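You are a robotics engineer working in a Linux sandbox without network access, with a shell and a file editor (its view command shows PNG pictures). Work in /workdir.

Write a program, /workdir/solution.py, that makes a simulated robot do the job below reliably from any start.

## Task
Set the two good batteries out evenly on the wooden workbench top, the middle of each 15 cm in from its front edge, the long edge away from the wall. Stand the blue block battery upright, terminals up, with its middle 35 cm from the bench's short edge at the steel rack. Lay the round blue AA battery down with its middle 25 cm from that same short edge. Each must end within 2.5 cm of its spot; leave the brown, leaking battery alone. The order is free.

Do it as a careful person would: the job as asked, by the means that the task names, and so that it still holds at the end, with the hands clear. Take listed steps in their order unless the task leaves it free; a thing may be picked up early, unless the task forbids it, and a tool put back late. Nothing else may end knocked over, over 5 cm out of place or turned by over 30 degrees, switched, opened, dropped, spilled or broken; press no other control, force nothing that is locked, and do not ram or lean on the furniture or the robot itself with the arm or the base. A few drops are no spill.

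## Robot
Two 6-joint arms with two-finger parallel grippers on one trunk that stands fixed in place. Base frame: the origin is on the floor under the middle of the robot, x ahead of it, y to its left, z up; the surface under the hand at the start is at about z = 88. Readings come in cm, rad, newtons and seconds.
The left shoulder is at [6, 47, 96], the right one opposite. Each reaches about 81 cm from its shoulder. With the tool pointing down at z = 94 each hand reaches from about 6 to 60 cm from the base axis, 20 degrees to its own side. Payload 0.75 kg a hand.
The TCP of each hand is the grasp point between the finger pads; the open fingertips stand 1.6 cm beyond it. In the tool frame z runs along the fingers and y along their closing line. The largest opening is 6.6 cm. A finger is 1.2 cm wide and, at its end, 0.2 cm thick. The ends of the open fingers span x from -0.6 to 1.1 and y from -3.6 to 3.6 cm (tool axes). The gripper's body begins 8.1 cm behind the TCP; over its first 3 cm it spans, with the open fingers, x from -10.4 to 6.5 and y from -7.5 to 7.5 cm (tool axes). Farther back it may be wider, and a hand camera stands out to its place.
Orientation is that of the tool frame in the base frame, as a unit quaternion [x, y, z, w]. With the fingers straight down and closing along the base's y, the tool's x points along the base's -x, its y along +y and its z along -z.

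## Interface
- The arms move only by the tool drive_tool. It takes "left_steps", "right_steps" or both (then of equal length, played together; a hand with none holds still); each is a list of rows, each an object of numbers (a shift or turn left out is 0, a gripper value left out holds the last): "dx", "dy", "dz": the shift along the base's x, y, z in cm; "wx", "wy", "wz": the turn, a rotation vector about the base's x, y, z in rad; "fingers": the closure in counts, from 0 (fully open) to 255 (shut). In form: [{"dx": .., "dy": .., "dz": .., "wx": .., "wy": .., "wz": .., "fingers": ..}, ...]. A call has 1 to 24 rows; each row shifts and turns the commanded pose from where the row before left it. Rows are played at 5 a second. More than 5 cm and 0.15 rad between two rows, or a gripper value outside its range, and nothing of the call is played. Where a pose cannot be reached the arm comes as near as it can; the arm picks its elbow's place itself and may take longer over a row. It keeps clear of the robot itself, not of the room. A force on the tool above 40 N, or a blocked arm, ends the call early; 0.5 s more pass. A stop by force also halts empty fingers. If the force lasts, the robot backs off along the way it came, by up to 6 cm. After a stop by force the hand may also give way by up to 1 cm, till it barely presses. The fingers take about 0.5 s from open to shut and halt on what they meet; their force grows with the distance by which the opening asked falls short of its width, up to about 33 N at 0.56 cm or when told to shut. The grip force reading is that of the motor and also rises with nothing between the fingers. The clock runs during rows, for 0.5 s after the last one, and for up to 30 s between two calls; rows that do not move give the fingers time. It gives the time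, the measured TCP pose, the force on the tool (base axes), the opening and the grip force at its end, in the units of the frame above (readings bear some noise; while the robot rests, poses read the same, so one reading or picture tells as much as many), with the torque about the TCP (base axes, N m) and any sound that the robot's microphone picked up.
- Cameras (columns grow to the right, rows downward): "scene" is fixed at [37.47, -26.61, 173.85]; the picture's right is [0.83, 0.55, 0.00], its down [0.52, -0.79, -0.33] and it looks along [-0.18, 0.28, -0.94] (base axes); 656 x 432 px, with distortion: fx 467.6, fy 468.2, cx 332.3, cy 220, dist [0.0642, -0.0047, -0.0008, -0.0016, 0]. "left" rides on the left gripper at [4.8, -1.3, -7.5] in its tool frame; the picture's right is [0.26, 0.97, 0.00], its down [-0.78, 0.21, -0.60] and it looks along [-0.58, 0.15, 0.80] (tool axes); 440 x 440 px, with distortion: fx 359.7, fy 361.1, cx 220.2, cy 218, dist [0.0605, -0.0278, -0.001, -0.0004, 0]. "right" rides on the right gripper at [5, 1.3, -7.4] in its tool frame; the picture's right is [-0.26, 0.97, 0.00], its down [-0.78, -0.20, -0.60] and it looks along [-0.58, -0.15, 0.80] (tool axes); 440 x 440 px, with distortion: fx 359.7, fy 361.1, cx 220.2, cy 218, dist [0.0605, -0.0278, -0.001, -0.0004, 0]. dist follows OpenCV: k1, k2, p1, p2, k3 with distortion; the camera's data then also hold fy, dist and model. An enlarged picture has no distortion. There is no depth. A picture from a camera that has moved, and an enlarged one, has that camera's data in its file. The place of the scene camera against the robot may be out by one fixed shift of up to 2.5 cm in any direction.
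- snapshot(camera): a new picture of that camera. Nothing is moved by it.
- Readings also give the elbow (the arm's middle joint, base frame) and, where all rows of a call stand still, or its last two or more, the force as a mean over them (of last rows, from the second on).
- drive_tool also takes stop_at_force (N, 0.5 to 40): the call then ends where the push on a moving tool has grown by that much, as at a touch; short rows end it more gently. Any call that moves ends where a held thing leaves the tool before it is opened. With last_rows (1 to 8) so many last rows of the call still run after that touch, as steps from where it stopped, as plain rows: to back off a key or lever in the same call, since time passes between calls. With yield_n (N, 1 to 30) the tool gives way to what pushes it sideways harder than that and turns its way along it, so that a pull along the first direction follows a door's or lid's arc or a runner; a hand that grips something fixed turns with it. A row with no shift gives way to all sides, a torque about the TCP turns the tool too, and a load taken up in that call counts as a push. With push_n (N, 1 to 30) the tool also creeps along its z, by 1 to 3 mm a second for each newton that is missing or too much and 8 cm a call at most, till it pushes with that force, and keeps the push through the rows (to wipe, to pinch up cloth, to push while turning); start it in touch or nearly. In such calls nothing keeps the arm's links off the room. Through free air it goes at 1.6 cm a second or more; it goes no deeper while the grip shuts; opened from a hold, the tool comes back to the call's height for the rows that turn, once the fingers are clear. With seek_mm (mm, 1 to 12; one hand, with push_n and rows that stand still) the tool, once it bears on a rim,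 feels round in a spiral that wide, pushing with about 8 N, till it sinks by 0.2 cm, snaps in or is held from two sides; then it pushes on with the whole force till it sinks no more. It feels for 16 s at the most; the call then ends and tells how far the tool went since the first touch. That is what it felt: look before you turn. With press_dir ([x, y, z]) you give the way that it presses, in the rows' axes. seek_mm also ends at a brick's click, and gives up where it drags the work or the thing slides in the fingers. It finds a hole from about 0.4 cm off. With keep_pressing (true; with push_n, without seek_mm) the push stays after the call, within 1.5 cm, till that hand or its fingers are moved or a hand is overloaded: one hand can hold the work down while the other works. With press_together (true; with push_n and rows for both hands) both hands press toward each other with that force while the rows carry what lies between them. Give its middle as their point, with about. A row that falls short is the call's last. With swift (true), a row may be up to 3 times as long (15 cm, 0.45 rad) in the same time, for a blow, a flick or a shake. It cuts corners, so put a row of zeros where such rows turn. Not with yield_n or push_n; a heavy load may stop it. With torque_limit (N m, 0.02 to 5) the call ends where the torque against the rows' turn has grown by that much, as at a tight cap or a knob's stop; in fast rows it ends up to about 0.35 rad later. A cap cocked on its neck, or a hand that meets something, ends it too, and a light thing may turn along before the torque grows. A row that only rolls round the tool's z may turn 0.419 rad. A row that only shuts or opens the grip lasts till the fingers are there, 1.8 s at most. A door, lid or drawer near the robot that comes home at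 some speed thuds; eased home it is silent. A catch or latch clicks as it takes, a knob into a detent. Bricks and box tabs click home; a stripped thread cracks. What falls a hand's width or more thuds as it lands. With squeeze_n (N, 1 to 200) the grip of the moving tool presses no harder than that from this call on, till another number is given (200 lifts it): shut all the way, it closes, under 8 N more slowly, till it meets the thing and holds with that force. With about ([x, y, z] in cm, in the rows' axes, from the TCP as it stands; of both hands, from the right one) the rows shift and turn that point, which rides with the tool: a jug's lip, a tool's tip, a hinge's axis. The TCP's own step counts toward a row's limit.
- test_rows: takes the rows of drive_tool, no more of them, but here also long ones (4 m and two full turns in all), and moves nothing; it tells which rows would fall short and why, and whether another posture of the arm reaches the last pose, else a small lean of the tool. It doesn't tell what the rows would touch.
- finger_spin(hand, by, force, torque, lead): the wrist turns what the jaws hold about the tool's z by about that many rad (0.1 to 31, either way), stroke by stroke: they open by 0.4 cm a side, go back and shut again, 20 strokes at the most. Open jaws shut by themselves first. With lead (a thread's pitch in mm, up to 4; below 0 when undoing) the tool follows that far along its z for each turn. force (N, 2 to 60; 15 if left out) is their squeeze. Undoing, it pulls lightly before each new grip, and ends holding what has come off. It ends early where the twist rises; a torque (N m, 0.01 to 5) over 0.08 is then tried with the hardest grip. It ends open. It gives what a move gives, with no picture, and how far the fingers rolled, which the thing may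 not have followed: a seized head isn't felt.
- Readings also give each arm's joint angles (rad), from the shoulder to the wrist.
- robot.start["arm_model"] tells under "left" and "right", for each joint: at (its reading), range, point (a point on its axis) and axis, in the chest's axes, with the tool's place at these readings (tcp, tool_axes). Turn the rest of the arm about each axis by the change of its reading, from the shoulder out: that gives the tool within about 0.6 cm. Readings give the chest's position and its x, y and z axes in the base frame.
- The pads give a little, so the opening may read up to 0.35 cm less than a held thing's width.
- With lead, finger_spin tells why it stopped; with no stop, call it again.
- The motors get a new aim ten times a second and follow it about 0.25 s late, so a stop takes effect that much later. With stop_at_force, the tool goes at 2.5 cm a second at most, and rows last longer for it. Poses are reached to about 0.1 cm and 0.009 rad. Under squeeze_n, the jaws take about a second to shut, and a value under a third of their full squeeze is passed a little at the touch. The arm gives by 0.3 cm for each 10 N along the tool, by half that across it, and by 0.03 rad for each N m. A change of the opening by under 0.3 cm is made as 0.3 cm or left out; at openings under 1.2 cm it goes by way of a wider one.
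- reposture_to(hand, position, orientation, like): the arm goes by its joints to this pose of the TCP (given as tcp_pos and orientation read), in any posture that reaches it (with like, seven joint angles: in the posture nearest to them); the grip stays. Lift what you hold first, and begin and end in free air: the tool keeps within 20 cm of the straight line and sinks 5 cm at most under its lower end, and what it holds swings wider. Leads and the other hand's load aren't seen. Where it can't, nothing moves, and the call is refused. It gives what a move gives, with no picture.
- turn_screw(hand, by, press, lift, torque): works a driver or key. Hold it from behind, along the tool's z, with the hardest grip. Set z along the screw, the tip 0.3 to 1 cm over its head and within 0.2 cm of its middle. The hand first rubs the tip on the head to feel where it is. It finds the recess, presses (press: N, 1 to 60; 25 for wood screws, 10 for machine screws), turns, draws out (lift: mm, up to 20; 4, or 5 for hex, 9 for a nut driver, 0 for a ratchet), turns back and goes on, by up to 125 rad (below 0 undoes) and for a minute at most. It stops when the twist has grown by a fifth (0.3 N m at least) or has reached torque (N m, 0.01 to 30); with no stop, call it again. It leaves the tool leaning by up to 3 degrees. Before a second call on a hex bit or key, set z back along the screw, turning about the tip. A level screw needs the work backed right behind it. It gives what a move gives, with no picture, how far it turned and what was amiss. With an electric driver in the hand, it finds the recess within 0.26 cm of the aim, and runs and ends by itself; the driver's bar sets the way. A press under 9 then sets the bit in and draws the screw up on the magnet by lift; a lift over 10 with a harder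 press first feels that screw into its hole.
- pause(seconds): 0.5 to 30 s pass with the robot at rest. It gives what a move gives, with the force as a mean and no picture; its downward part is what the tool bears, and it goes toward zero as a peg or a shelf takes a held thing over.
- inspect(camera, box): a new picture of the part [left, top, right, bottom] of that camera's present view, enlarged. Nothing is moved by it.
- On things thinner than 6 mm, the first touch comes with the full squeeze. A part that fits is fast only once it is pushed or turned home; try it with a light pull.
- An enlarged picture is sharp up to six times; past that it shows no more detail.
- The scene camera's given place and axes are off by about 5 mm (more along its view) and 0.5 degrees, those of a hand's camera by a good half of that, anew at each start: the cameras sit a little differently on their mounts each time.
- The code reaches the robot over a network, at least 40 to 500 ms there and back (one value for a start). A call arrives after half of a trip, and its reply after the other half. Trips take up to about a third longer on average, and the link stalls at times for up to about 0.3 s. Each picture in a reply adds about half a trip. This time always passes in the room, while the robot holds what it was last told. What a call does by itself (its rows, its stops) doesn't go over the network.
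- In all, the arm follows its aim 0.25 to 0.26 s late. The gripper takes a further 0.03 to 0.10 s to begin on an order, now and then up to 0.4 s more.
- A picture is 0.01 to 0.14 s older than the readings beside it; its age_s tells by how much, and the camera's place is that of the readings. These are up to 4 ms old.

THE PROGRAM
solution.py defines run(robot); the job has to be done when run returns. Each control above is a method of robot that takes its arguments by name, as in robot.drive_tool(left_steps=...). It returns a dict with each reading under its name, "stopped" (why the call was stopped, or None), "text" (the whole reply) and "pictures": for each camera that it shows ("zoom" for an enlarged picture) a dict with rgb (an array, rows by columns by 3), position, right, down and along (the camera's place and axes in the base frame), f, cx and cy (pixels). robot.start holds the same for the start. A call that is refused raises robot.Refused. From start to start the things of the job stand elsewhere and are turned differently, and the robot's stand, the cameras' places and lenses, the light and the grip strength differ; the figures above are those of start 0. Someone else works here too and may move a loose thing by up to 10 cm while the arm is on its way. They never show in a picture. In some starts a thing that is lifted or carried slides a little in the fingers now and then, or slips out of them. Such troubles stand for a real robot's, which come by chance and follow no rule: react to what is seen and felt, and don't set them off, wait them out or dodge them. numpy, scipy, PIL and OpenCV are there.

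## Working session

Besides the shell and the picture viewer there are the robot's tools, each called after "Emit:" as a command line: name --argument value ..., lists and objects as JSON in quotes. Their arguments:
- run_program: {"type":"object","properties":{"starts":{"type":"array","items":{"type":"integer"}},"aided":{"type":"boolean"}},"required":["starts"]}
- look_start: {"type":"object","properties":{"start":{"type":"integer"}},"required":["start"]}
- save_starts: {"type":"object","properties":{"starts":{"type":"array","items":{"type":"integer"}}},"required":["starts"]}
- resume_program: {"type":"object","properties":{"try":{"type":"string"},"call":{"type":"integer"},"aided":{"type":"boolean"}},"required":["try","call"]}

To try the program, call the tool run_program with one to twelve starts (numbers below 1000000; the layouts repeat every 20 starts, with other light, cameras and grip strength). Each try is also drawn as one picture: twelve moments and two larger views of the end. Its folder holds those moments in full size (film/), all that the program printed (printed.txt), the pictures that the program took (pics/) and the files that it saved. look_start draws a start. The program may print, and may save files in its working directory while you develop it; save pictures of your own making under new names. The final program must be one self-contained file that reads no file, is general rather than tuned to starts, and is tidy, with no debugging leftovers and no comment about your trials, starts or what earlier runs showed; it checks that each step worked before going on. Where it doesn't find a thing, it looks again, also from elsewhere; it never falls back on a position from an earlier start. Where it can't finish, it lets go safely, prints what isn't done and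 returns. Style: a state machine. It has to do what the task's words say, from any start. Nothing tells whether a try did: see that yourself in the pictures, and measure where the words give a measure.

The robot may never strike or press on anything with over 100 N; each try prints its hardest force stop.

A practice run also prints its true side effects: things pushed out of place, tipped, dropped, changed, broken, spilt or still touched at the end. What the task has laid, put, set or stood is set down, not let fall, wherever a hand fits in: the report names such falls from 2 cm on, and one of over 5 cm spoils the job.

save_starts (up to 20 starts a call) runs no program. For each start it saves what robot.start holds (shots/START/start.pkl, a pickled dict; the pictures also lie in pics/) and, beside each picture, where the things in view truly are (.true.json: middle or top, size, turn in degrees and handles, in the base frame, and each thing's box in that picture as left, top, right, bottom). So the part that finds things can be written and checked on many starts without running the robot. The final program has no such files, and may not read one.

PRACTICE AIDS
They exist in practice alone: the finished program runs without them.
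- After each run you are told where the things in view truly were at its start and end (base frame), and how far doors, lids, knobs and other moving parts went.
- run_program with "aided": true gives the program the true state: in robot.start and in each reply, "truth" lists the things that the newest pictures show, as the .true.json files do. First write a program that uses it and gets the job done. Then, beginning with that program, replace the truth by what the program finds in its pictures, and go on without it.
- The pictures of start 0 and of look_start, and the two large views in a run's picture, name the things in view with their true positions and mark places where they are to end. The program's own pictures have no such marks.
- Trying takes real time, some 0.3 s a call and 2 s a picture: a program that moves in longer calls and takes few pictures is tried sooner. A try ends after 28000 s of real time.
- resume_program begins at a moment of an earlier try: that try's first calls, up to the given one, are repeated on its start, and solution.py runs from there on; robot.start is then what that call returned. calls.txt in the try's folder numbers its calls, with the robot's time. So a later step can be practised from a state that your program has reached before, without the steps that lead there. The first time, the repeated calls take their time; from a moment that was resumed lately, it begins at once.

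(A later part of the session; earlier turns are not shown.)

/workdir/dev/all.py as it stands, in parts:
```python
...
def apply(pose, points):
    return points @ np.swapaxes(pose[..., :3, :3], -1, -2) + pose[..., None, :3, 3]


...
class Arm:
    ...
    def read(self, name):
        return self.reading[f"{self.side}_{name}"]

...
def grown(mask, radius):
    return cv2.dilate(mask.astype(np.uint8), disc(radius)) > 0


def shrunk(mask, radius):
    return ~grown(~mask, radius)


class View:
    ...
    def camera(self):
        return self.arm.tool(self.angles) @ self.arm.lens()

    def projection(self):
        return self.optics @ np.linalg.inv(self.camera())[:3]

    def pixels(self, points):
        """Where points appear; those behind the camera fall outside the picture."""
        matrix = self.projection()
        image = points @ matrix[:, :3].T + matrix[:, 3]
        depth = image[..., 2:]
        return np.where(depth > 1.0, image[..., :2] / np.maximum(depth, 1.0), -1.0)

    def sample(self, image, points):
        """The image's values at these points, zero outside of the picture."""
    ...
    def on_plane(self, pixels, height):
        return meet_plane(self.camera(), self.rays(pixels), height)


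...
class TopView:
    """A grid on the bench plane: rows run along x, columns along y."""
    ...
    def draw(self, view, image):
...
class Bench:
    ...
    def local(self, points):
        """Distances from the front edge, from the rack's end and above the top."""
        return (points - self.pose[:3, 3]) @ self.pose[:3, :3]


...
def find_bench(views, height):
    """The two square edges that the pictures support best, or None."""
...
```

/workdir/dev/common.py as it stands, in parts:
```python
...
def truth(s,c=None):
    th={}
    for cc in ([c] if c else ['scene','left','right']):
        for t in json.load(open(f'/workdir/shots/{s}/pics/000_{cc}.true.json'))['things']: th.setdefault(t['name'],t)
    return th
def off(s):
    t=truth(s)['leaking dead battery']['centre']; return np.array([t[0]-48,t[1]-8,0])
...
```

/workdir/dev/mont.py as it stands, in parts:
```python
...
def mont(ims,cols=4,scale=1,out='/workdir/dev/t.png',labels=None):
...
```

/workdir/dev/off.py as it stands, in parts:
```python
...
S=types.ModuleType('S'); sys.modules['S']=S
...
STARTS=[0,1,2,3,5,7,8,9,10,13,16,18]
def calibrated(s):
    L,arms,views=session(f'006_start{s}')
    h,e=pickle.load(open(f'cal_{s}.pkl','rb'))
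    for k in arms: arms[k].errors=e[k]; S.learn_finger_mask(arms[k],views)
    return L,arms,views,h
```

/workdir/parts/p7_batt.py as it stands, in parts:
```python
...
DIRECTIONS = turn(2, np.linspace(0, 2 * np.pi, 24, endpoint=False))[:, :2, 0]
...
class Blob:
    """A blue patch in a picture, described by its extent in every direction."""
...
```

```bash
cd /workdir; cat parts/p4_view.py parts/p5_cal.py
```

```text
# ------------------------------------------------------------------ pictures

def disc(radius):
    return cv2.getStructuringElement(cv2.MORPH_ELLIPSE, (2 * radius + 1,) * 2)


def grown(mask, radius):
    return cv2.dilate(mask.astype(np.uint8), disc(radius)) > 0


def shrunk(mask, radius):
    return ~grown(~mask, radius)


class View:
    """A picture of a hand camera, freed of distortion and sorted by colour."""

    def __init__(self, arm, picture):
        self.arm = arm
        self.angles = arm.chain.angles(camera_pose(picture) @ np.linalg.inv(arm.mount))
        self.optics = np.array([[picture["f"], 0, picture["cx"]],
                                [0, picture.get("fy", picture["f"]), picture["cy"]], [0, 0, 1]])
        distortion = np.array(picture.get("dist", np.zeros(5)), float)
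        rgb = picture["rgb"].astype(np.float32)
        self.rgb = cv2.undistort(rgb, self.optics, distortion)
        self.inside = cv2.undistort(np.ones_like(rgb[..., 0]), self.optics, distortion) > 0.999
        self.inside[[0, -1]] = self.inside[:, [0, -1]] = False

        red, green, blue = cv2.split(cv2.GaussianBlur(self.rgb, (0, 0), 1.0))
        self.brightness = red / np.percentile(red, 90)
        self.warmth = (red - blue) / (red + blue + 30)
        self.red = red > 1.55 * green + 12
        self.wood = ((self.brightness > 0.42) & (self.warmth > 0.02)
                     & (red < 1.4 * green) & self.inside)

    def camera(self):
        return self.arm.tool(self.angles) @ self.arm.lens()

    def projection(self):
        return self.optics @ np.linalg.inv(self.camera())[:3]

    def pixels(self, points):
        """Where points appear; those behind the camera fall outside the picture."""
        matrix = self.projection()
        image = points @ matrix[:, :3].T + matrix[:, 3]
        depth = image[..., 2:]
        return np.where(depth > 1.0, image[..., :2] / np.maximum(depth, 1.0), -1.0)

    def sample(self, image, points):
        """The image's values at these points, zero outside of the picture."""
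        height, width = image.shape[:2]
        column, row = np.moveaxis(np.rint(self.pixels(points)).astype(int), -1, 0)
        row, column = row.clip(0, height - 1), column.clip(0, width - 1)
        values = image[row, column]
        values[~self.inside[row, column]] = 0
        return values

    def rays(self, pixels):
        """Directions in the camera's frame."""
        return np.c_[pixels, np.ones(len(pixels))] @ np.linalg.inv(self.optics).T

    def on_plane(self, pixels, height):
        return meet_plane(self.camera(), self.rays(pixels), height)


def meet_plane(camera, rays, height):
    directions = np.einsum("...ij,...j->...i", camera[..., :3, :3], rays)
    origin = camera[..., :3, 3]
    return origin + directions * ((height - origin[..., 2]) / directions[..., 2])[..., None]


class TopView:
    """A grid on the bench plane: rows run along x, columns along y."""

    ORIGIN, EXTENT = np.array([10.0, -52.0]), np.array([58.0, 100.0])

    def __init__(self, height, cell):
        self.height, self.cell = height, cell
        self.shape = tuple(np.rint(self.EXTENT / cell).astype(int))

    def points(self, cells):
        cells = np.asarray(cells, float)
        return np.c_[self.ORIGIN + self.cell * cells, np.full(len(cells), self.height)]

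    def draw(self, view, image):
        to_plane = np.array([[0, self.cell, self.ORIGIN[0]], [self.cell, 0, self.ORIGIN[1]],
                             [0, 0, self.height], [0, 0, 1]])
        matrix = view.projection() @ to_plane
        top = cv2.warpPerspective(image.astype(np.float32), matrix, self.shape[::-1],
                                  flags=cv2.INTER_LINEAR | cv2.WARP_INVERSE_MAP)
        rows, columns = np.ogrid[:self.shape[0], :self.shape[1]]
        top[matrix[2, 0] * columns + matrix[2, 1] * rows + matrix[2, 2] < 1.0] = 0
        return top


# --------------------------------------------------------------- calibration

def grain(view, top):
    """The wood's fine pattern seen from above, and where it is visible."""
    visible = (top.draw(view, shrunk(view.wood, 4)) > 0.99).astype(np.float32)
    shade = top.draw(view, np.log(view.rgb[..., 1] + view.rgb[..., 2] + 10)) * visible

    def smooth(width):
        sigma = width / top.cell
        return (cv2.GaussianBlur(shade, (0, 0), sigma)
                / (cv2.GaussianBlur(visible, (0, 0), sigma) + 1e-6))

    return (smooth(0.08) - smooth(0.4)) * visible, visible


def peak_offset(before, at, after):
    return 0.5 * (before - after) / min(before - 2 * at + after, -1e-9)


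def find_patch(patch, area):
    """The patch's shift from the middle of the area, or None if it is not there."""
    score = cv2.matchTemplate(area, patch, cv2.TM_CCOEFF_NORMED)
    row, column = np.unravel_index(score.argmax(), score.shape)
    last = len(score) - 1
    if score[row, column] < 0.55 or min(row, column) == 0 or max(row, column) == last:
        return None
    return np.array([row + peak_offset(*score[row - 1:row + 2, column]),
                     column + peak_offset(*score[row, column - 1:column + 2])]) - last / 2


def match_grain(views, height, cell, search):
    """Pairs of sightings of the same bit of wood: view numbers, rays and their spread."""
    top = TopView(height, cell)
    half, reach = round(1.6 / cell), round(search / cell)
    patterns, visible = zip(*(grain(view, top) for view in views))
    shown = np.array([cv2.blur(mask, (2 * half + 1,) * 2) for mask in visible]) > 0.97
    eyes = np.array([view.camera()[:3, 3] for view in views])
    border = half + reach
    sightings, spreads = [], []
    for cell_at in itertools.product(*(range(border, size - border, 3 * half // 2)
                                       for size in top.shape)):
        row, column = cell_at
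        pixel_size = (((eyes - top.points([cell_at])) ** 2).sum(1)
                      / (eyes[:, 2] - height) / views[0].optics[0, 0])
        seen = [k for k in np.argsort(pixel_size) if shown[k, row, column] and pixel_size[k] < 0.25]
        for other in seen[1:]:
            shift = find_patch(
                patterns[seen[0]][row - half:row + half + 1, column - half:column + half + 1],
                patterns[other][row - border:row + border + 1, column - border:column + border + 1])
            if shift is not None:
                sightings += [(seen[0], row, column), (other, *(cell_at + shift))]
                spreads.append(0.04 + 0.5 * pixel_size[other])
    if len(spreads) < 100:
        raise Trouble("too little of the bench top is in view")
    sightings = np.array(sightings)
    numbers, rays = sightings[:, 0].astype(int), np.zeros((len(sightings), 3))
    for number, view in enumerate(views):
        own = numbers == number
        rays[own] = view.rays(view.pixels(top.points(sightings[own, 1:])))
    return numbers, rays, np.array(spreads)


def adjust(arms, views, height, numbers, rays, spreads):
    """Fit the arms' errors and the bench height so that the sightings agree."""
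    prior = np.r_[np.tile(Arm.ERROR_SPREAD, len(arms)), HZ]
    angles = np.array([view.angles for view in views])

    def gaps(scaled):
        values = scaled * prior
        cameras = np.zeros((len(views), 4, 4))
        for arm, errors in zip(arms, np.split(values[:-1], len(arms))):
            arm.errors = errors
            own = [view.arm is arm for view in views]
            cameras[own] = arm.tool(angles[own]) @ arm.lens()
        spots = meet_plane(cameras[numbers], rays, BENCH_HEIGHT_GUESS + values[-1])[:, :2]
        return (spots[::2] - spots[1::2]) / spreads[:, None]

    scaled = np.r_[np.concatenate([arm.errors for arm in arms]), height - BENCH_HEIGHT_GUESS] / prior
    for _ in range(10):
        gap = gaps(scaled)
        size = np.linalg.norm(gap, axis=1)
        weight = np.repeat(WM / (1 + (size / max(1.0, np.median(size))) ** 2) ** 2, 2)
        slope = np.column_stack([(gaps(scaled + step) - gap).ravel() / 1e-3
                                 for step in 1e-3 * np.eye(len(scaled))])
        scaled = scaled - np.linalg.solve(slope.T * weight @ slope + np.eye(len(scaled)),
                                          slope.T * weight @ gap.ravel() + scaled)
    agree = np.linalg.norm(gaps(scaled), axis=1) < 2.0
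    return BENCH_HEIGHT_GUESS + scaled[-1] * prior[-1], np.repeat(agree, 2)


def calibrate(arms, views, height):
    """Calibrate the arms on the wood grain, coarse to fine; gives the bench's height."""
    for cell, search in ((0.16, 5.0), (0.1, 1.2)):
        numbers, rays, spreads = match_grain(views, height, cell, search)
        height, agree = adjust(arms, views, height, numbers, rays, spreads)
        DBG.append((len(spreads), agree.mean(), np.bincount(numbers[agree], minlength=len(views))))
    return height

HZ=2.0; WM=0.3; DBG=[]
```

```bash
cd /workdir; cat parts/p6_bench.py parts/p7_batt.py; cat dev/off.py dev/common.py dev/mont.py dev/t3.py dev/explib.py dev/survey_exp.py
```

```text
# --------------------------------------------------------------------- bench

@dataclass
class Bench:
    """The bench top. Its axes start at the front corner by the rack."""

    pose: np.ndarray

    @property
    def height(self):
        return self.pose[2, 3]

    def spot(self, name):
        return apply(self.pose, np.array([[FROM_FRONT, FROM_END[name], 0.0]]))[0]

    def local(self, points):
        """Distances from the front edge, from the rack's end and above the top."""
        return (points - self.pose[:3, 3]) @ self.pose[:3, :3]


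def edge_evidence(views, top, axis):
    """Where the wood ends towards the robot (axis 0) or towards the rack (axis 1).

    Only cameras on the inner side count: they cannot see the board's side face.
    """
    total, gap = np.zeros(top.shape, np.float32), round(0.3 / top.cell)
    places = top.ORIGIN[axis] + top.cell * np.indices(top.shape)[axis]
    for view in views:
        usable = top.draw(view, shrunk(view.inside & ~view.arm.finger_mask, 2)) > 0.99
        usable &= places < view.camera()[axis, 3] - 0.5
        colour = cv2.GaussianBlur(np.log(top.draw(view, view.rgb) + 10), (0, 0), 1.0)
        step = np.roll(colour, -gap, axis) - np.roll(colour, gap, axis)
        contrast = np.clip(step[..., 0] + 2 * (step[..., 0] - step[..., 2]).clip(0), 0, 0.35)
        wood = np.roll(top.draw(view, view.wood) > 0.5, -2 * gap, axis)
        total += contrast * (wood & np.roll(usable, -gap, axis) & np.roll(usable, gap, axis))
    return total / 0.35


def find_bench(views, height):
    """The two square edges that the pictures support best, or None."""
    top = TopView(height, 0.1)
    evidence = [edge_evidence(views, top, axis) for axis in (0, 1)]
    cells = [(top.points(np.argwhere(image > 0.5)), image[image > 0.5]) for image in evidence]

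    def best_edges(angle):
        edges = []
        for axis, (points, weights) in enumerate(cells):
            bins = np.rint(points @ turn(2, angle)[:, axis] / top.cell).astype(int) + 1000
            votes = ndimage.gaussian_filter1d(np.bincount(bins, weights, 2000), 2.5)
            edges.append(((votes.argmax() - 1000) * top.cell, votes.max() * top.cell))
        return np.array(edges)

    angle = max(np.radians(np.arange(-15, 15, 0.15)), key=lambda a: best_edges(a)[:, 1].sum())
    offsets, lengths = best_edges(angle).T
    DBG.append((lengths, evidence))
    if lengths.min() < 15:
        return None
    return Bench(frame(turn(2, angle), turn(2, angle) @ np.r_[offsets, height]))


def learn_finger_mask(arm, views):
    """The open fingers are what stays dark in all of the camera's pictures."""
    brightest = np.max([view.brightness for view in views if view.arm is arm], axis=0)
    arm.finger_mask = grown(brightest < 0.45, 3)


# ----------------------------------------------------------------- batteries

def cylinder_points(radius, ends):
    around = np.linspace(0, 2 * np.pi, 16, endpoint=False)
    return np.array([[radius * np.cos(a), radius * np.sin(a), z] for a in around for z in ends])


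@dataclass(frozen=True, eq=False)
class Kind:
    """A battery type. Its z axis runs along it, to the terminals or the metal cap."""

    name: str
    half_sizes: np.ndarray
    blue_body: np.ndarray
    rest_axes: tuple
    goal_axis: int


AA = Kind("AA battery", np.array([0.72, 0.72, 2.5]), cylinder_points(0.7, (-1.85, 1.85)), (0, 2), 0)
BLOCK = Kind("block battery", np.array([1.3, 0.88, 2.4]), box_corners([1.26, 0.84, 2.22]), (0, 1, 2), 2)
AA_CAP = 1.3
RESTING = [turn(1, -np.pi / 2), turn(0, np.pi / 2), np.eye(3)]
DIRECTIONS = turn(2, np.linspace(0, 2 * np.pi, 24, endpoint=False))[:, :2, 0]


@dataclass(frozen=True, eq=False)
class Battery:
    kind: Kind
    pose: np.ndarray
    misfit: float = 0.0

    @property
    def middle(self):
        return self.pose[:3, 3]

    @property
    def rest_axis(self):
        return int(np.abs(self.pose[2, :3]).argmax())


class Blob:
    """A blue patch in a picture, described by its extent in every direction."""

    def __init__(self, view, pixels, hidden, height):
        self.view, self.projection = view, view.projection()
        extents = pixels @ DIRECTIONS.T
        outermost = pixels[extents.argmax(0)]
        self.extent = extents.max(0) + 0.3
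        self.open = ~hidden[outermost[:, 1], outermost[:, 0]]
        self.place = view.on_plane(pixels.mean(0, keepdims=True), height + 1.5)[0]
        self.pixel_size = (self.projection @ np.r_[self.place, 1])[2] / view.optics[0, 0]
        self.area = len(pixels) * self.pixel_size ** 2

    def misfit(self, points):
        """How far the outline of these points lies off the patch; it may pass behind a finger."""
        image = points @ self.projection[:, :3].T + self.projection[:, 3]
        excess = (image[..., :2] / image[..., 2:] @ DIRECTIONS.T).max(-2) - self.extent
        return np.where(self.open, excess, np.minimum(excess, 0)) * self.pixel_size


def blue_blobs(view, bench):
    blue = (view.warmth < -0.09) & (view.rgb[..., 2] > 45) & view.inside
    blue = grown(shrunk(blue, 1), 1)
    dark = (view.brightness < 0.33) & (view.warmth > -0.09)
    hidden = grown(grown(shrunk(dark, 3), 3) | ~view.inside, 3)
    labels, count = ndimage.label(grown(blue, 5))
    blobs = []
    for label in range(1, count + 1):
        patch = blue & (labels == label)
        blob = Blob(view, np.argwhere(patch)[:, ::-1], hidden, bench.height)
        surroundings = grown(patch, 8) & ~grown(patch, 4) & ~hidden
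        depth, along, _ = bench.local(blob.place)
        if (blob.pixel_size > 0 and 1.0 < blob.area < 22 and -1 < depth < 50 and -1 < along < 110
                and view.wood[surroundings].sum() > 0.35 * surroundings.sum()):
            blobs.append(blob)
    return blobs


def fit_battery(kind, rest_axis, blobs, height):
    """The pose, resting on this axis, whose outline suits the patches best."""
    def pose_of(values):
        return frame(turn(2, values[2]) @ RESTING[rest_axis],
                     [values[0], values[1], height + kind.half_sizes[rest_axis]])

    def misfits(values):
        points = apply(pose_of(values), kind.blue_body)
        return np.concatenate([blob.misfit(points) for blob in blobs])

    start = np.mean([blob.place[:2] for blob in blobs], axis=0)
    best = min((least_squares(misfits, np.r_[start, yaw], max_nfev=25)
                for yaw in np.arange(4) * np.pi / 4), key=lambda fit: fit.cost)
    return Battery(kind, pose_of(best.x), float(np.sqrt(np.mean(best.fun ** 2))))


import sys,glob,pickle,types,time,numpy as np,os
from common import truth,off
from mont import mont
np.set_printoptions(precision=2,suppress=True,linewidth=220)
S=types.ModuleType('S'); sys.modules['S']=S
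exec(compile(''.join(open(f).read() for f in sorted(glob.glob('/workdir/parts/p*.py'))),'/workdir/dev/all.py','exec'),S.__dict__)
open('/workdir/dev/all.py','w').write(''.join(open(f).read() for f in sorted(glob.glob('/workdir/parts/p*.py'))))
def session(run):
    L=pickle.load(open(f'/workdir/runs/{run}/log.pkl','rb'))
    rob=types.SimpleNamespace(start=L[0]); arms={h:S.Arm(rob,h) for h in('right','left')}
    views=[S.View(arms[c],p) for r in L[1:] for c,p in r['pictures'].items() if c!='scene']
    return L,arms,views
STARTS=[0,1,2,3,5,7,8,9,10,13,16,18]
def calibrated(s):
    L,arms,views=session(f'006_start{s}')
    h,e=pickle.load(open(f'cal_{s}.pkl','rb'))
    for k in arms: arms[k].errors=e[k]; S.learn_finger_mask(arms[k],views)
    return L,arms,views,h
import json,pickle,numpy as np,cv2
def load(s): return pickle.load(open(f'/workdir/shots/{s}/start.pkl','rb'))
def truth(s,c=None):
    th={}
    for cc in ([c] if c else ['scene','left','right']):
        for t in json.load(open(f'/workdir/shots/{s}/pics/000_{cc}.true.json'))['things']: th.setdefault(t['name'],t)
    return th
def off(s):
    t=truth(s)['leaking dead battery']['centre']; return np.array([t[0]-48,t[1]-8,0])
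def proj(p,P):
    P=np.asarray(P,float)-p['position']
    z=P@p['along']; x=P@p['right']/z; y=P@p['down']/z
    k1,k2,p1,p2,k3=p.get('dist',[0]*5); r2=x*x+y*y; g=1+k1*r2+k2*r2*r2+k3*r2**3
    xd=x*g+2*p1*x*y+p2*(r2+2*x*x); yd=y*g+p1*(r2+2*y*y)+2*p2*x*y
    return np.stack([p['cx']+p['f']*xd,p['cy']+p.get('fy',p['f'])*yd],-1),z
import sys,numpy as np,cv2
from PIL import Image
def mont(ims,cols=4,scale=1,out='/workdir/dev/t.png',labels=None):
    h=max(i.shape[0] for i in ims); w=max(i.shape[1] for i in ims); rows=-(-len(ims)//cols)
    M=np.zeros((rows*h,cols*w,3),'u1')
    for k,i in enumerate(ims):
        if i.ndim==2: i=np.dstack([i]*3)
        M[k//cols*h:k//cols*h+i.shape[0],k%cols*w:k%cols*w+i.shape[1]]=i
        if labels: cv2.putText(M,str(labels[k]),(k%cols*w+3,k//cols*h+int(16/scale)),0,.5/scale,(255,0,255),max(1,int(1.5/scale)))
    if scale!=1: M=cv2.resize(M,None,fx=scale,fy=scale,interpolation=cv2.INTER_AREA)
    Image.fromarray(M).save(out)
from off import *
from scipy.optimize import least_squares
rows=[]
for s in STARTS:
    L,arms,views,h=calibrated(s); t=time.time()
    b=S.find_bench(views,h); o=off(s); T=truth(s)
    blobs=[x for v in views for x in S.blue_blobs(v,b)]
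    used=set()
    for kind,n in((S.AA,'aa battery'),(S.BLOCK,'block battery')):
        c=np.array(T[n]['centre'])-o-[21.6,-35,88]
        B=[x for x in blobs if np.linalg.norm((b.local(x.place)-c)[:2])<4]; used|=set(map(id,B))
        B=[x for x in B if x.pixel_size<.11]
        F=sorted([S.fit_battery(k,a,B,h) for k in(S.AA,S.BLOCK) for a in k.rest_axes],key=lambda f:f.misfit)
        f=F[0]; ax=f.pose[:3,2 if kind is S.AA else 0]
        def mis(x):
            pts=S.cylinder_points(x[3],(-x[4],x[4])) if kind is S.AA else S.box_corners(x[3:6])
            P=S.frame(S.turn(2,x[2])@f.pose[:3,:3],np.r_[x[:2],h+x[6]]); return np.concatenate([q.misfit(S.apply(P,pts)) for q in B])
        r=least_squares(mis,np.r_[f.middle[:2],0,([.7,1.85,0,.72] if kind is S.AA else [1.3,.9,2.2,2.3])])
        singles=[]
        for q in B:
            G=sorted([S.fit_battery(k,a,[q],h) for k in(S.AA,S.BLOCK) for a in k.rest_axes],key=lambda f:f.misfit)
            singles.append(('' if (G[0].kind,G[0].rest_axis)==(f.kind,f.rest_axis) else 'X')+'%.2f/%.0f'%(np.linalg.norm(G[0].middle-f.middle),q.open.sum()))
        print(s,n[:2],len(B),[(g.kind.name[0],g.rest_axis,round(g.misfit,2)) for g in F[:2]],(b.local(f.middle)-c)[:2],'yaw %.1f'%((np.degrees(S.heading(ax)-S.heading(b.pose[:,0]))-T[n]['yaw']+90)%180-90),r.x[3:],' '.join(singles))
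    print('    other',[(b.local(x.place)[:2],round(x.area,1)) for x in blobs if id(x) not in used])
import numpy as np, pickle, time
from scipy.spatial.transform import Rotation as Rot
DOWN=np.diag([-1.,1,-1])
def ori(yaw,lean=0,roll=0):
    return Rot.from_euler('ZYX',[yaw,-lean,roll],degrees=True).as_matrix()@DOWN
class X:
  def __init__(s,robot):
    s.robot=robot; s.log=[robot.start]; s.cmd={}; s.sync(robot.start,'left'); s.sync(robot.start,'right')
  def sync(s,r,h): s.cmd[h]=(np.array(r[h+'_tcp_pos']),Rot.from_quat(r[h+'_orientation']).as_matrix())
  def goto(s,h,p,R,fingers=None,snap=True,n=None,still=2,**kw):
    p0,R0=s.cmd[h]
    d=np.array(p)-p0; w=Rot.from_matrix(R@R0.T).as_rotvec()
    if n is None:
        n=int(max(3,np.ceil(np.linalg.norm(d)/2.2),np.ceil(np.linalg.norm(w)/.093)))
        u=np.diff((1-np.cos(np.linspace(0,np.pi,n+1)))/2)
    else: u=np.ones(n)/n
    rows=[dict(zip(['dx','dy','dz','wx','wy','wz'],map(float,np.r_[d,w]*k))) for k in u]+[{'dx':0}]*still
    if fingers is not None: rows[0]['fingers']=fingers
    for i in range(0,len(rows),24): r=s.robot.drive_tool(**{h+'_steps':rows[i:i+24]},**kw)
    s.cmd[h]=(np.array(p,float),R)
    e=np.degrees(Rot.from_matrix(Rot.from_quat(r[h+'_orientation']).as_matrix()@R.T).magnitude())
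    print(h,np.round(p,2),'err',np.round(np.array(r[h+'_tcp_pos'])-p,2),round(e,1),r[h+'_contact_force'],r[h+'_width'],r['stopped'] and r['stopped'][:70],r['time_s'])
    if r['stopped']: s.sync(r,h)
    s.log.append(r)
    if snap: s.snap(h)
    return r
  def snap(s,c): s.log.append(s.robot.snapshot(camera=c))
  def save(s): pickle.dump(s.log,open('log.pkl','wb'))
def run(robot):
    x=X(robot); g=x.goto
    p=x.cmd['right'][0]; g('right',[20,p[1],p[2]],ori(0),snap=False)
    g('right',[20,-26,108],ori(0))
    g('left',[22,28,108],ori(0))
    x.snap('scene')
    for p,o in [((20,-22,124),(10,45,0)),((21,-24,100),(10,20,0)),((25,-22,104),(-40,-12,0)),((30,-17,106),(-90,-15,0)),((31,-6,102),(-90,10,0)),
                ((27,-8,102),(0,0,0)),((26,-6,104),(50,5,0)),((26,-14,100),(15,15,20)),((20,-26,108),(0,0,0))]:
        g('right',p,ori(*o))
    for p,o in [((30,16,104),(45,-5,0)),((28,20,100),(0,20,-15)),((30,12,102),(-35,0,0)),((32,8,100),(-50,25,15)),((33,18,106),(-90,-10,0)),
                ((40,22,122),(-80,45,0)),((24,16,124),(-50,45,0)),((22,28,108),(0,0,0))]:
        g('left',p,ori(*o))
    x.save()
```

View /workdir/start0/pics/000_scene.png

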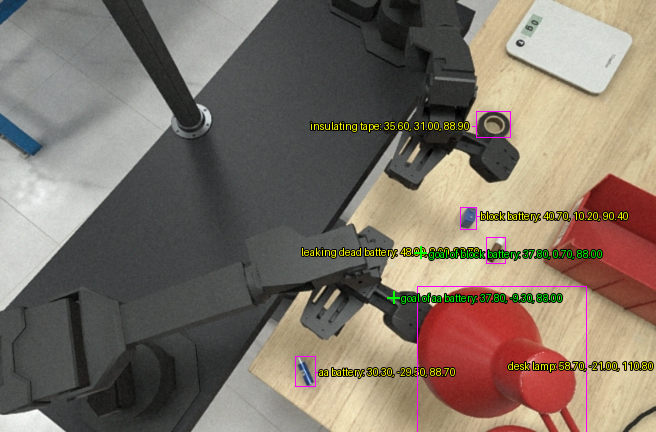

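```bash
cd /workdir/dev; cat > t4.py <<'E'
from off import *
import cv2
ims=[];lab=[]
for s in STARTS[:8]:
    L,arms,views,h=calibrated(s)
    b=S.find_bench(views,h); o=off(s); T=truth(s)
    for kind,n in((S.AA,'aa battery'),(S.BLOCK,'block battery')):
        c=S.apply(b.pose,(np.array(T[n]['centre'])-o-[21.6,-35,88])[None])[0]
        V=[]
        for v in views:
            u=v.pixels(c); d=np.linalg.norm(v.camera()[:3,3]-c)
            if (u>40).all() and (u<400).all() and not v.arm.finger_mask[int(u[1]),int(u[0])]: V.append((d,u,v))
        V.sort(key=lambda a:a[0])
        for d,u,v in (V+V+V+V)[:4]:
            r=4/d*360
            M=np.array([[r/80,0,u[0]-r],[0,r/80,u[1]-r]])
            ims.append(cv2.warpAffine(v.rgb,M,(160,160),flags=cv2.WARP_INVERSE_MAP|cv2.INTER_CUBIC).clip(0,255).astype('u1')); lab.append(f'{s} {d:.0f}')
mont(ims,8,1,labels=lab)
E
python t4.py
```

```text
(no output)
```

View /workdir/dev/t.png

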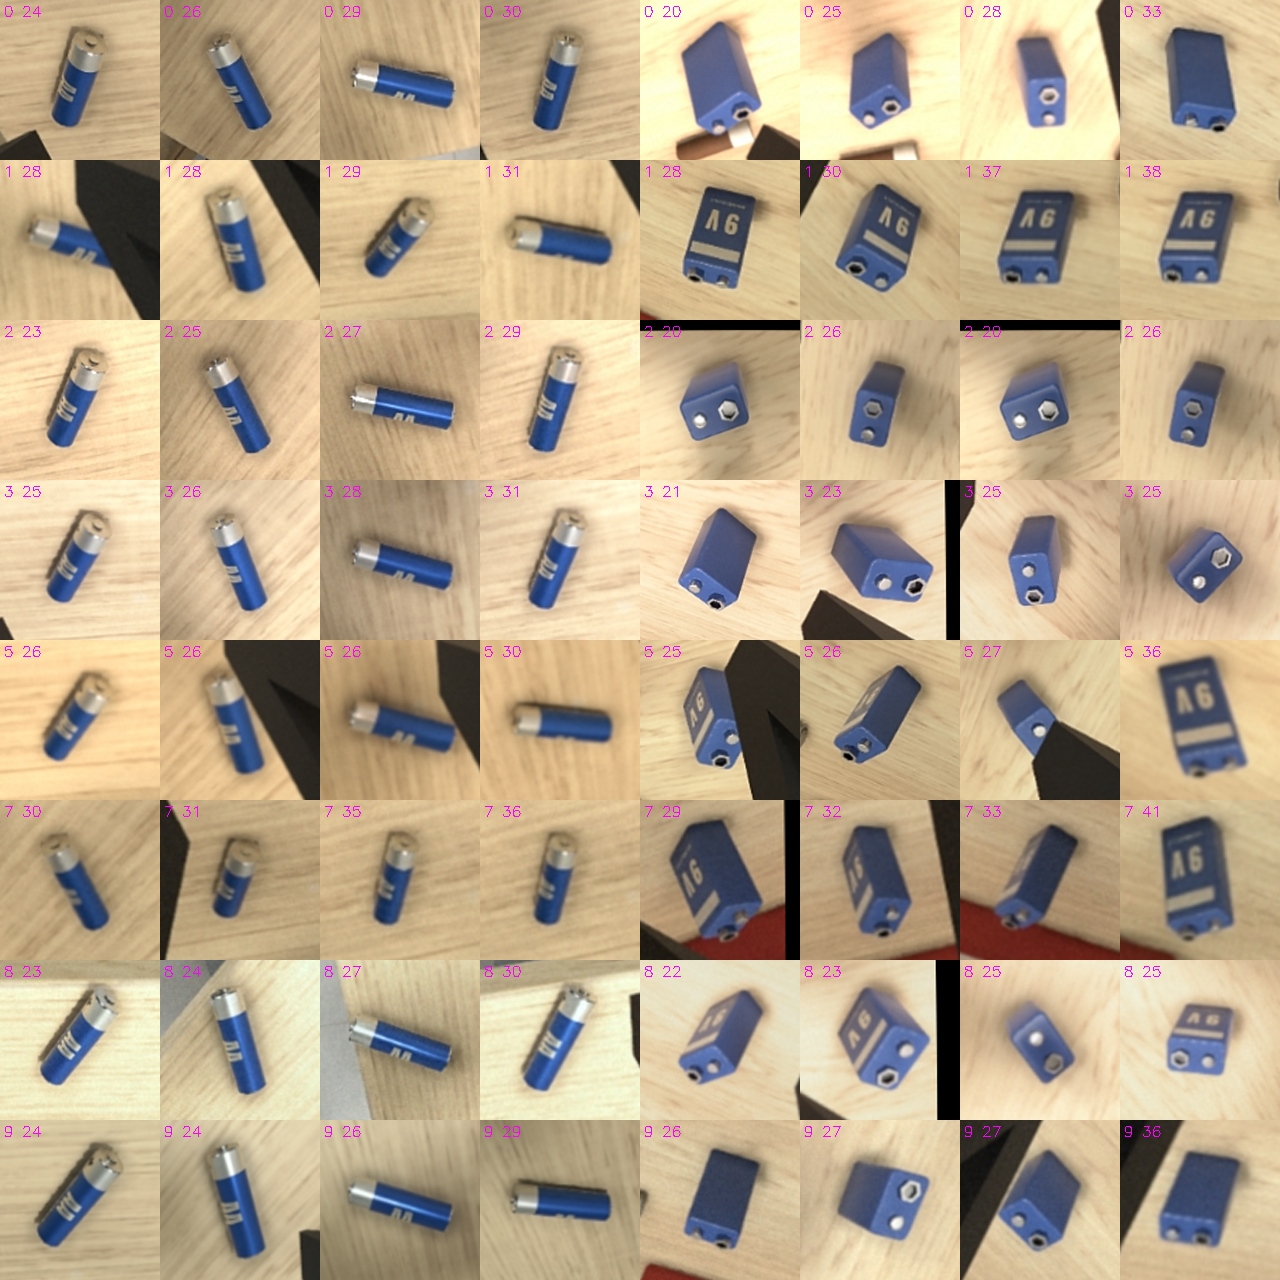

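```bash
cd /workdir/dev; cat > t5.py <<'E'
from off import *
import cv2
ims=[];lab=[]
for s in STARTS[:8]:
    L,arms,views,h=calibrated(s)
    b=S.find_bench(views,h); o=off(s); T=truth(s)
    for kind,n in((S.AA,'aa battery'),(S.BLOCK,'block battery')):
        c=S.apply(b.pose,(np.array(T[n]['centre'])-o-[21.6,-35,88])[None])[0]
        V=[]
        for v in views:
            u=v.pixels(c); d=np.linalg.norm(v.camera()[:3,3]-c)
            if (u>40).all() and (u<400).all() and not v.arm.finger_mask[int(u[1]),int(u[0])]: V.append((d,u,v))
        V.sort(key=lambda a:a[0])
        for d,u,v in (V+V+V+V)[:4]:
            r=4/d*360
            M=np.array([[r/80,0,u[0]-r],[0,r/80,u[1]-r]])
            sm=cv2.GaussianBlur(v.rgb,(0,0),.7)
            bl=sm[...,2]-sm[...,0]
            w=lambda im:cv2.warpAffine(im,M,(160,160),flags=cv2.WARP_INVERSE_MAP|cv2.INTER_CUBIC)
            im=w(v.rgb).clip(0,255).astype('u1').copy(); B=w(bl)
            for th,col in ((8,(255,0,0)),):
                cs,_=cv2.findContours((B>th).astype('u1'),cv2.RETR_LIST,cv2.CHAIN_APPROX_NONE); cv2.drawContours(im,cs,-1,col,1)
            ims.append(im); lab.append(f'{np.median(B[B>20]):.0f} {np.median(B):.0f}')
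mont(ims,8,1,labels=lab)
E
python t5.py
```

```text
(no output)
```

View /workdir/dev/t.png

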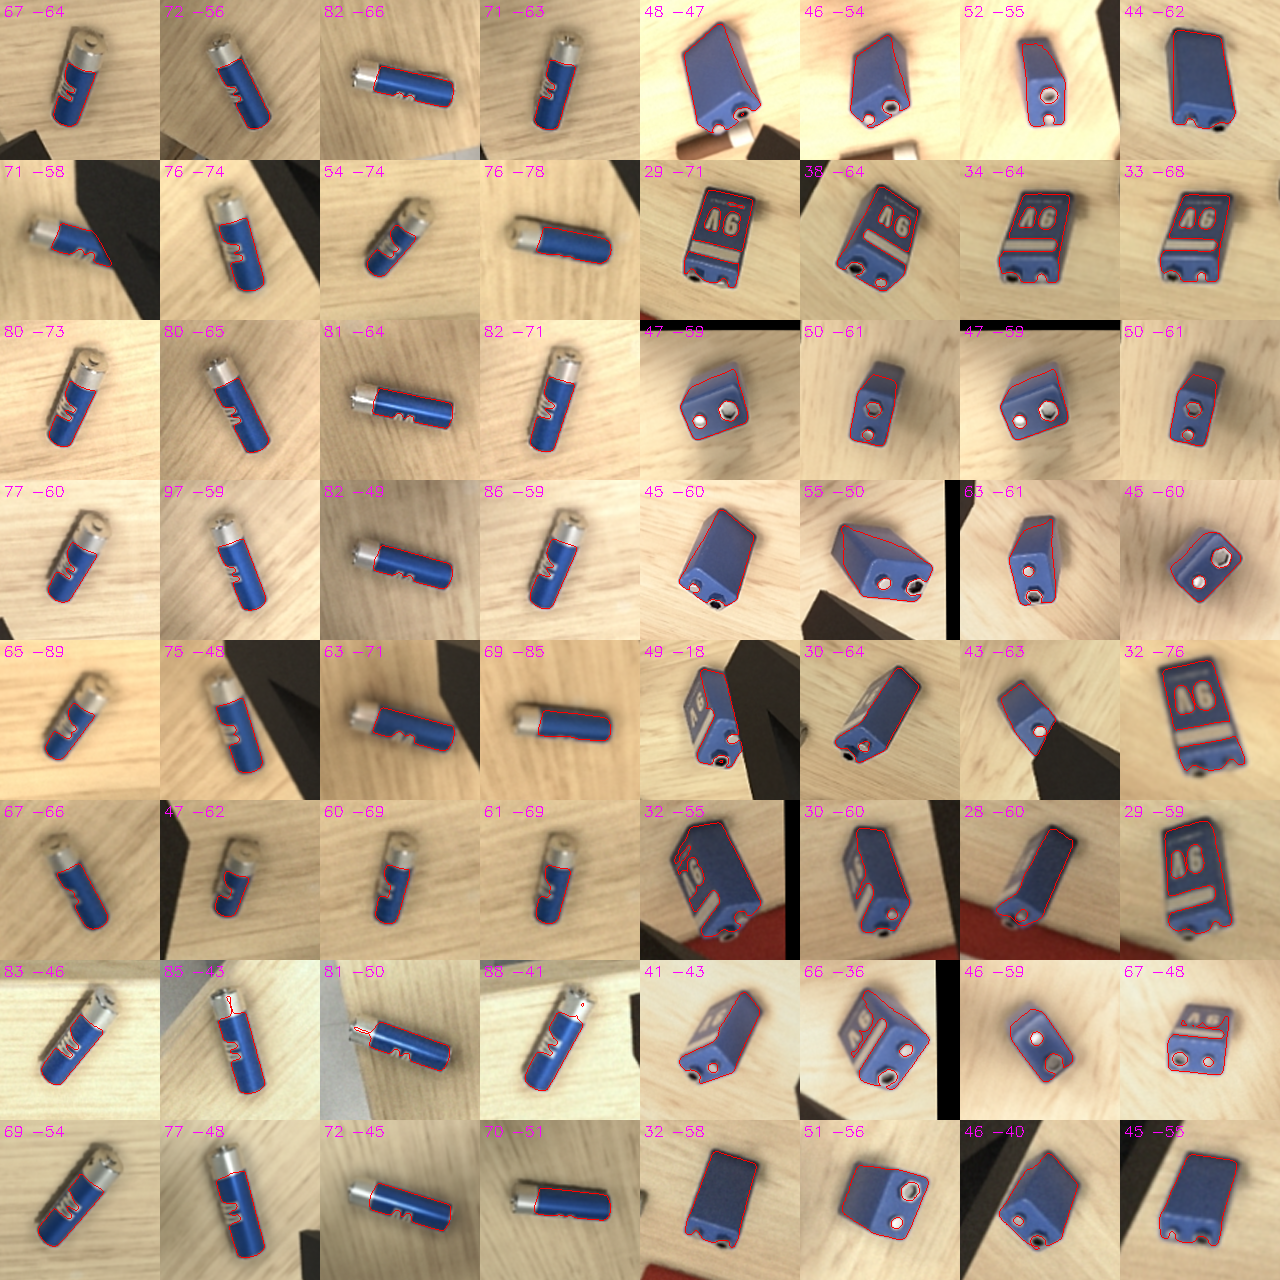

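```bash
cd /workdir; python - <<'E'
s=open('parts/p7_batt.py').read()
a=s.index('class Blob:'); b=s.index('def fit_battery')
s=s[:a]+'''class Blob:
    """A blue patch in a picture.

    Glossy faces mirror the wood, and fingers may hide a part. So the battery's
    outline lies between two bounds: the blue, and all around it that is no wood.
    """

    def __init__(self, view, blue, height):
        self.view, self.projection = view, view.projection()
        pixels = np.argwhere(blue)[:, ::-1]
        self.place = view.on_plane(pixels.mean(0, keepdims=True), height + 1.5)[0]
        self.pixel_size = (self.projection @ np.r_[self.place, 1])[2] / view.optics[0, 0]
        self.area = len(pixels) * self.pixel_size ** 2

        distance = cv2.distanceTransform((~blue).astype(np.uint8), cv2.DIST_L2, 3) * self.pixel_size
        around = (distance > 0.5) & (distance < 1.5)
        self.on_wood = (around & view.wood).sum() > 0.25 * around.sum()
        level = np.median(view.brightness[around & view.wood]) if self.on_wood else 1.0
        no_wood = (view.brightness < 0.72 * level) | (view.warmth < 0.02) | ~view.inside
        labels, _ = ndimage.label(no_wood & (distance < 3.0))
        maybe = np.argwhere(np.isin(labels, labels[blue]))[:, ::-1]
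        self.least = (pixels @ DIRECTIONS.T).max(0) + 0.5
        self.most = (maybe @ DIRECTIONS.T).max(0) + 0.5
        cut_off = grown(~view.inside, 1) & grown(blue, 2)
        if cut_off.any():
            self.most[(np.argwhere(cut_off)[:, ::-1] @ DIRECTIONS.T).max(0) > self.least - 10] = np.inf
        self.doubt = (self.most - self.least) * self.pixel_size

    def misfit(self, points):
        """How far the outline of these points lies off the patch, in each direction."""
        image = points @ self.projection[:, :3].T + self.projection[:, 3]
        extent = (image[..., :2] / image[..., 2:] @ DIRECTIONS.T).max(-2)
        beyond = extent - np.clip(extent, self.least, self.most)
        return (beyond + PULL * (extent - self.least) / (1 + (self.doubt/0.7) ** 2)) * self.pixel_size


def blue_blobs(view, bench):
    blue = grown(shrunk((view.warmth < -0.09) & (view.rgb[..., 2] > 45) & view.inside, 1), 1)
    blue = grown(blue, 2) & (view.warmth < -0.04)
    labels, count = ndimage.label(grown(blue, 5))
    blobs = []
    for label in range(1, count + 1):
        patch = blue & (labels == label)
        depth, along, _ = bench.local(view.on_plane(np.argwhere(patch)[:, ::-1].mean(0, keepdims=True), bench.height + 1.5)[0])
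        if patch.sum() > 30 and -1 < depth < 50 and -1 < along < 110:
            blob = Blob(view, patch, bench.height)
            if blob.on_wood and blob.pixel_size > 0 and 1.0 < blob.area < 24:
                blobs.append(blob)
    return blobs

PULL=0.3

'''+s[b:]
open('parts/p7_batt.py','w').write(s)
E
cd dev; sed -i "s/q.open.sum()/(q.doubt<1).sum()/" t3.py; time python t3.py
```

```text
0 aa 6 [('A', 0, 0.03), ('b', 0, 0.81)] [ 0.59 -0.5 ] yaw 0.1 [ 0.68  1.81 -0.04  0.81] 0.03/24 0.02/16 0.03/24 0.04/24 0.02/20 0.03/24
0 bl 5 [('b', 2, 0.12), ('b', 0, 0.62)] [-0.07 -0.06] yaw 0.6 [1.19 0.75 2.17 2.31] 0.14/24 X1.72/4 0.11/24 0.12/17 0.09/23
    other []
1 aa 6 [('A', 0, 0.03), ('b', 0, 0.67)] [ 0.44 -0.45] yaw 1.6 [0.66 1.72 0.   0.77] 0.05/20 0.03/18 0.03/20 0.38/3 0.04/19 0.01/19
1 bl 4 [('b', 2, 0.11), ('b', 0, 0.54)] [-0.35 -0.1 ] yaw 1.6 [1.23 0.78 2.09 2.33] X2.41/24 0.09/24 0.06/24 0.06/24
    other []
2 aa 6 [('A', 0, 0.02), ('b', 0, 0.63)] [ 0.51 -0.58] yaw 0.7 [ 0.67  1.88 -0.    0.78] 0.06/21 0.06/17 0.01/17 0.06/24 0.03/21 0.02/18
2 bl 3 [('b', 2, 0.09), ('b', 0, 0.5)] [-0.09 -0.1 ] yaw 2.3 [1.21 0.77 1.22 3.31] 0.15/2 0.02/24 0.11/16
    other []
3 aa 6 [('A', 0, 0.02), ('b', 0, 0.65)] [ 0.55 -0.5 ] yaw 0.2 [0.68 1.84 0.   0.76] 0.02/19 0.02/17 0.01/19 0.01/18 0.02/21 0.02/18
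3 bl 7 [('b', 2, 0.11), ('b', 0, 0.74)] [-0.04 -0.1 ] yaw -2.4 [1.23 0.82 2.1  2.33] 0.06/24 0.12/24 0.05/24 0.16/24 0.10/24 0.03/24 0.09/24
    other []
5 aa 6 [('A', 0, 0.03), ('b', 0, 0.64)] [ 0.45 -0.58] yaw 1.6 [0.64 1.78 0.   0.75] 0.06/17 0.07/16 0.13/7 0.15/9 0.08/18 0.05/19
5 bl 5 [('b', 2, 0.11), ('b', 0, 0.54)] [-0.23 -0.22] yaw 3.4 [1.22 0.82 2.13 2.22] 0.21/24 0.24/24 0.13/9 0.09/1 0.31/12
    other []
7 aa 6 [('A', 0, 0.05), ('A', 2, 0.58)] [ 0.49 -0.62] yaw 2.1 [0.66 1.68 0.36 0.75] 0.05/24 0.17/16 0.04/24 1.75/5 0.42/0 0.05/24
7 bl 4 [('b', 2, 0.11), ('b', 0, 0.57)] [-0.14 -0.32] yaw 1.7 [1.16 0.72 2.19 2.25] 0.10/24 0.19/9 0.15/24 0.15/5
    other []
8 aa 7 [('A', 0, 0.02), ('b', 0, 0.37)] [ 0.48 -0.41] yaw 0.7 [ 0.68  1.93 -0.    0.75] 0.02/19 0.03/18 0.03/20 0.06/10 0.03/10 0.74/0 0.04/19
8 bl 7 [('b', 2, 0.12), ('b', 0, 0.68)] [-0.19 -0.03] yaw 2.2 [1.23 0.76 2.12 2.34] 0.19/8 0.14/24 0.03/18 0.10/24 0.05/24 0.03/24 0.09/24
    other []
9 aa 7 [('A', 0, 0.03), ('b', 0, 0.63)] [ 0.48 -0.46] yaw 0.6 [ 0.69  1.93 -0.03  0.75] 0.04/18 0.05/18 0.02/19 0.06/24 0.03/20 0.04/18 0.03/19
9 bl 7 [('b', 2, 0.09), ('b', 0, 0.67)] [-0.17  0.06] yaw -0.4 [1.24 0.76 2.14 2.35] 0.06/24 0.09/24 0.15/7 0.16/24 0.07/1 0.05/24 0.11/24
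    other []
10 aa 7 [('A', 0, 0.04), ('b', 1, 0.41)] [ 0.51 -0.51] yaw 0.9 [0.69 1.95 0.   0.75] X0.81/0 X0.84/2 0.07/24 0.03/8 X1.19/3 0.08/7 0.11/20
10 bl 7 [('b', 2, 0.12), ('b', 0, 0.56)] [-0.16 -0.2 ] yaw 0.9 [1.21 0.81 2.17 2.2 ] 0.15/24 0.32/24 0.05/24 0.13/24 0.09/2 0.05/24 0.13/24
    other []
13 aa 9 [('A', 0, 0.05), ('b', 1, 0.51)] [ 0.5  -0.43] yaw 0.3 [0.7  1.95 0.06 0.74] 0.11/8 0.14/17 X0.94/8 0.10/24 0.11/21 0.13/13 0.10/2 0.14/6 0.09/21
13 bl 4 [('b', 2, 0.09), ('b', 1, 0.19)] [-0.09 -0.18] yaw -15.9 [1.49 0.58 3.67 2.54] 0.12/2 0.48/2 X1.94/0 0.14/3
    other []
16 aa 7 [('A', 0, 0.05), ('b', 0, 0.53)] [ 0.44 -0.46] yaw 0.1 [0.69 1.98 0.27 0.71] 0.05/19 0.08/18 0.02/21 0.10/24 0.01/21 0.23/1 0.09/19
16 bl 7 [('b', 2, 0.08), ('b', 0, 0.65)] [-0.35 -0.15] yaw 0.6 [1.27 0.73 2.22 2.26] 0.08/7 0.22/8 0.02/24 0.15/24 0.10/9 0.08/24 0.04/8
    other []
18 aa 8 [('A', 0, 0.03), ('b', 0, 0.56)] [ 0.42 -0.46] yaw 0.1 [0.67 1.92 0.02 0.78] 0.06/11 0.05/17 0.03/20 0.06/24 0.06/21 0.03/18 X2.00/1 0.04/9
18 bl 3 [('b', 2, 0.1), ('b', 0, 0.44)] [-0.28 -0.11] yaw -6.6 [1.21 0.84 2.13 2.27] 0.08/24 0.22/6 0.10/23
    other []
real	0m26.279s
user	0m29.193s
sys	0m1.136s
```

```bash
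cd /workdir/dev; cat > t6.py <<'E'
from off import *
import cv2
ims=[];lab=[]
for s in STARTS:
    L,arms,views,h=calibrated(s); b=S.find_bench(views,h); o=off(s); t=time.time()
    G=np.mgrid[15:75:1.,-45:45:1.,1:50:1.].transpose(1,2,3,0)+[0,0,h]
    red=np.zeros(G.shape[:3]);other=red.copy()
    for v in views:
        red+=v.sample(S.grown(v.red,2),G)
        other+=v.sample(~S.grown(v.red,2)&~v.arm.finger_mask&(v.brightness>.3),G)
    occ=(red>=2)&(other<=0.34*red)
    top=np.where(occ.any(2),255-4*np.argmax(occ[...,::-1],2),0)
    hi=occ[...,20:]; low=np.where(hi.any(2),80+8*np.argmax(hi,2),0)
    im=np.dstack([low,occ[...,:20].sum(2)*12,occ[...,:20].sum(2)*12]).clip(0,255).astype('u1')[::-1,::-1]
    side=(occ[:,:45].any(1).T[::-1]*255).astype('u1'); side2=(occ[:,45:].any(1).T[::-1]*255).astype('u1')
    sd=np.dstack([side,side2,side2])
    T=S.TopView(h+.7,.4); st=np.zeros(T.shape)
    for v in views:
        blue=S.grown(v.warmth<-.09,1)
        thing=T.draw(v,~v.wood&v.inside&~v.arm.finger_mask)>.9
        thing&=~S.grown(T.draw(v,blue)>.5,4)
        st[thing]+=1; st[T.draw(v,v.wood)>.5]=0
    lo=np.dstack([(st>=2)*255,(st>=1)*100,st*0]).astype('u1')[::-1,::-1]
    im=cv2.resize(im,None,fx=2.5,fy=2.5,interpolation=0); sd=cv2.resize(sd,None,fx=2.5,fy=2.5,interpolation=0)
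    ims+=[im,sd,lo]; lab+=[f'{s} {o[:2]}','','']
    P=G[occ]-o; P=P[P[:,2]>h+20]; P=P[P[:,1]<0]; print(s,time.time()-t,occ.sum(),P.min(0),P.max(0))
mont(ims,6,1,labels=lab)
E
python t6.py
```

```text
0 0.41522932052612305 7616 [ 20. -45. 109.] [ 74.  -1. 133.]
1 0.42017173767089844 6622 [ 17.   -45.   109.06] [ 69.    -1.   133.06]
2 0.423048734664917 8055 [ 21.   -40.   108.97] [ 74.    -1.   132.97]
3 0.39838671684265137 8337 [ 20.   -45.   108.97] [ 74.    -1.   132.97]
5 0.397158145904541 6837 [ 21.   -45.   109.23] [ 73.    -1.   133.23]
7 0.415407657623291 6229 [ 15.   -40.   108.89] [ 66.    -1.   132.89]
8 0.39664268493652344 6127 [ 15.   -50.   108.92] [ 69.    -1.   132.92]
9 0.40657830238342285 8275 [ 19.   -50.   108.94] [ 74.    -1.   132.94]
10 0.3989722728729248 8200 [ 20.   -45.   108.94] [ 74.    -1.   132.94]
13 0.4035012722015381 8332 [ 20.  -45.  108.8] [ 74.   -1.  132.8]
16 0.39954185485839844 7865 [ 20.   -45.   109.16] [ 73.    -1.   133.16]
18 0.4027395248413086 6451 [ 17.   -40.   109.02] [ 69.    -1.   133.02]
```

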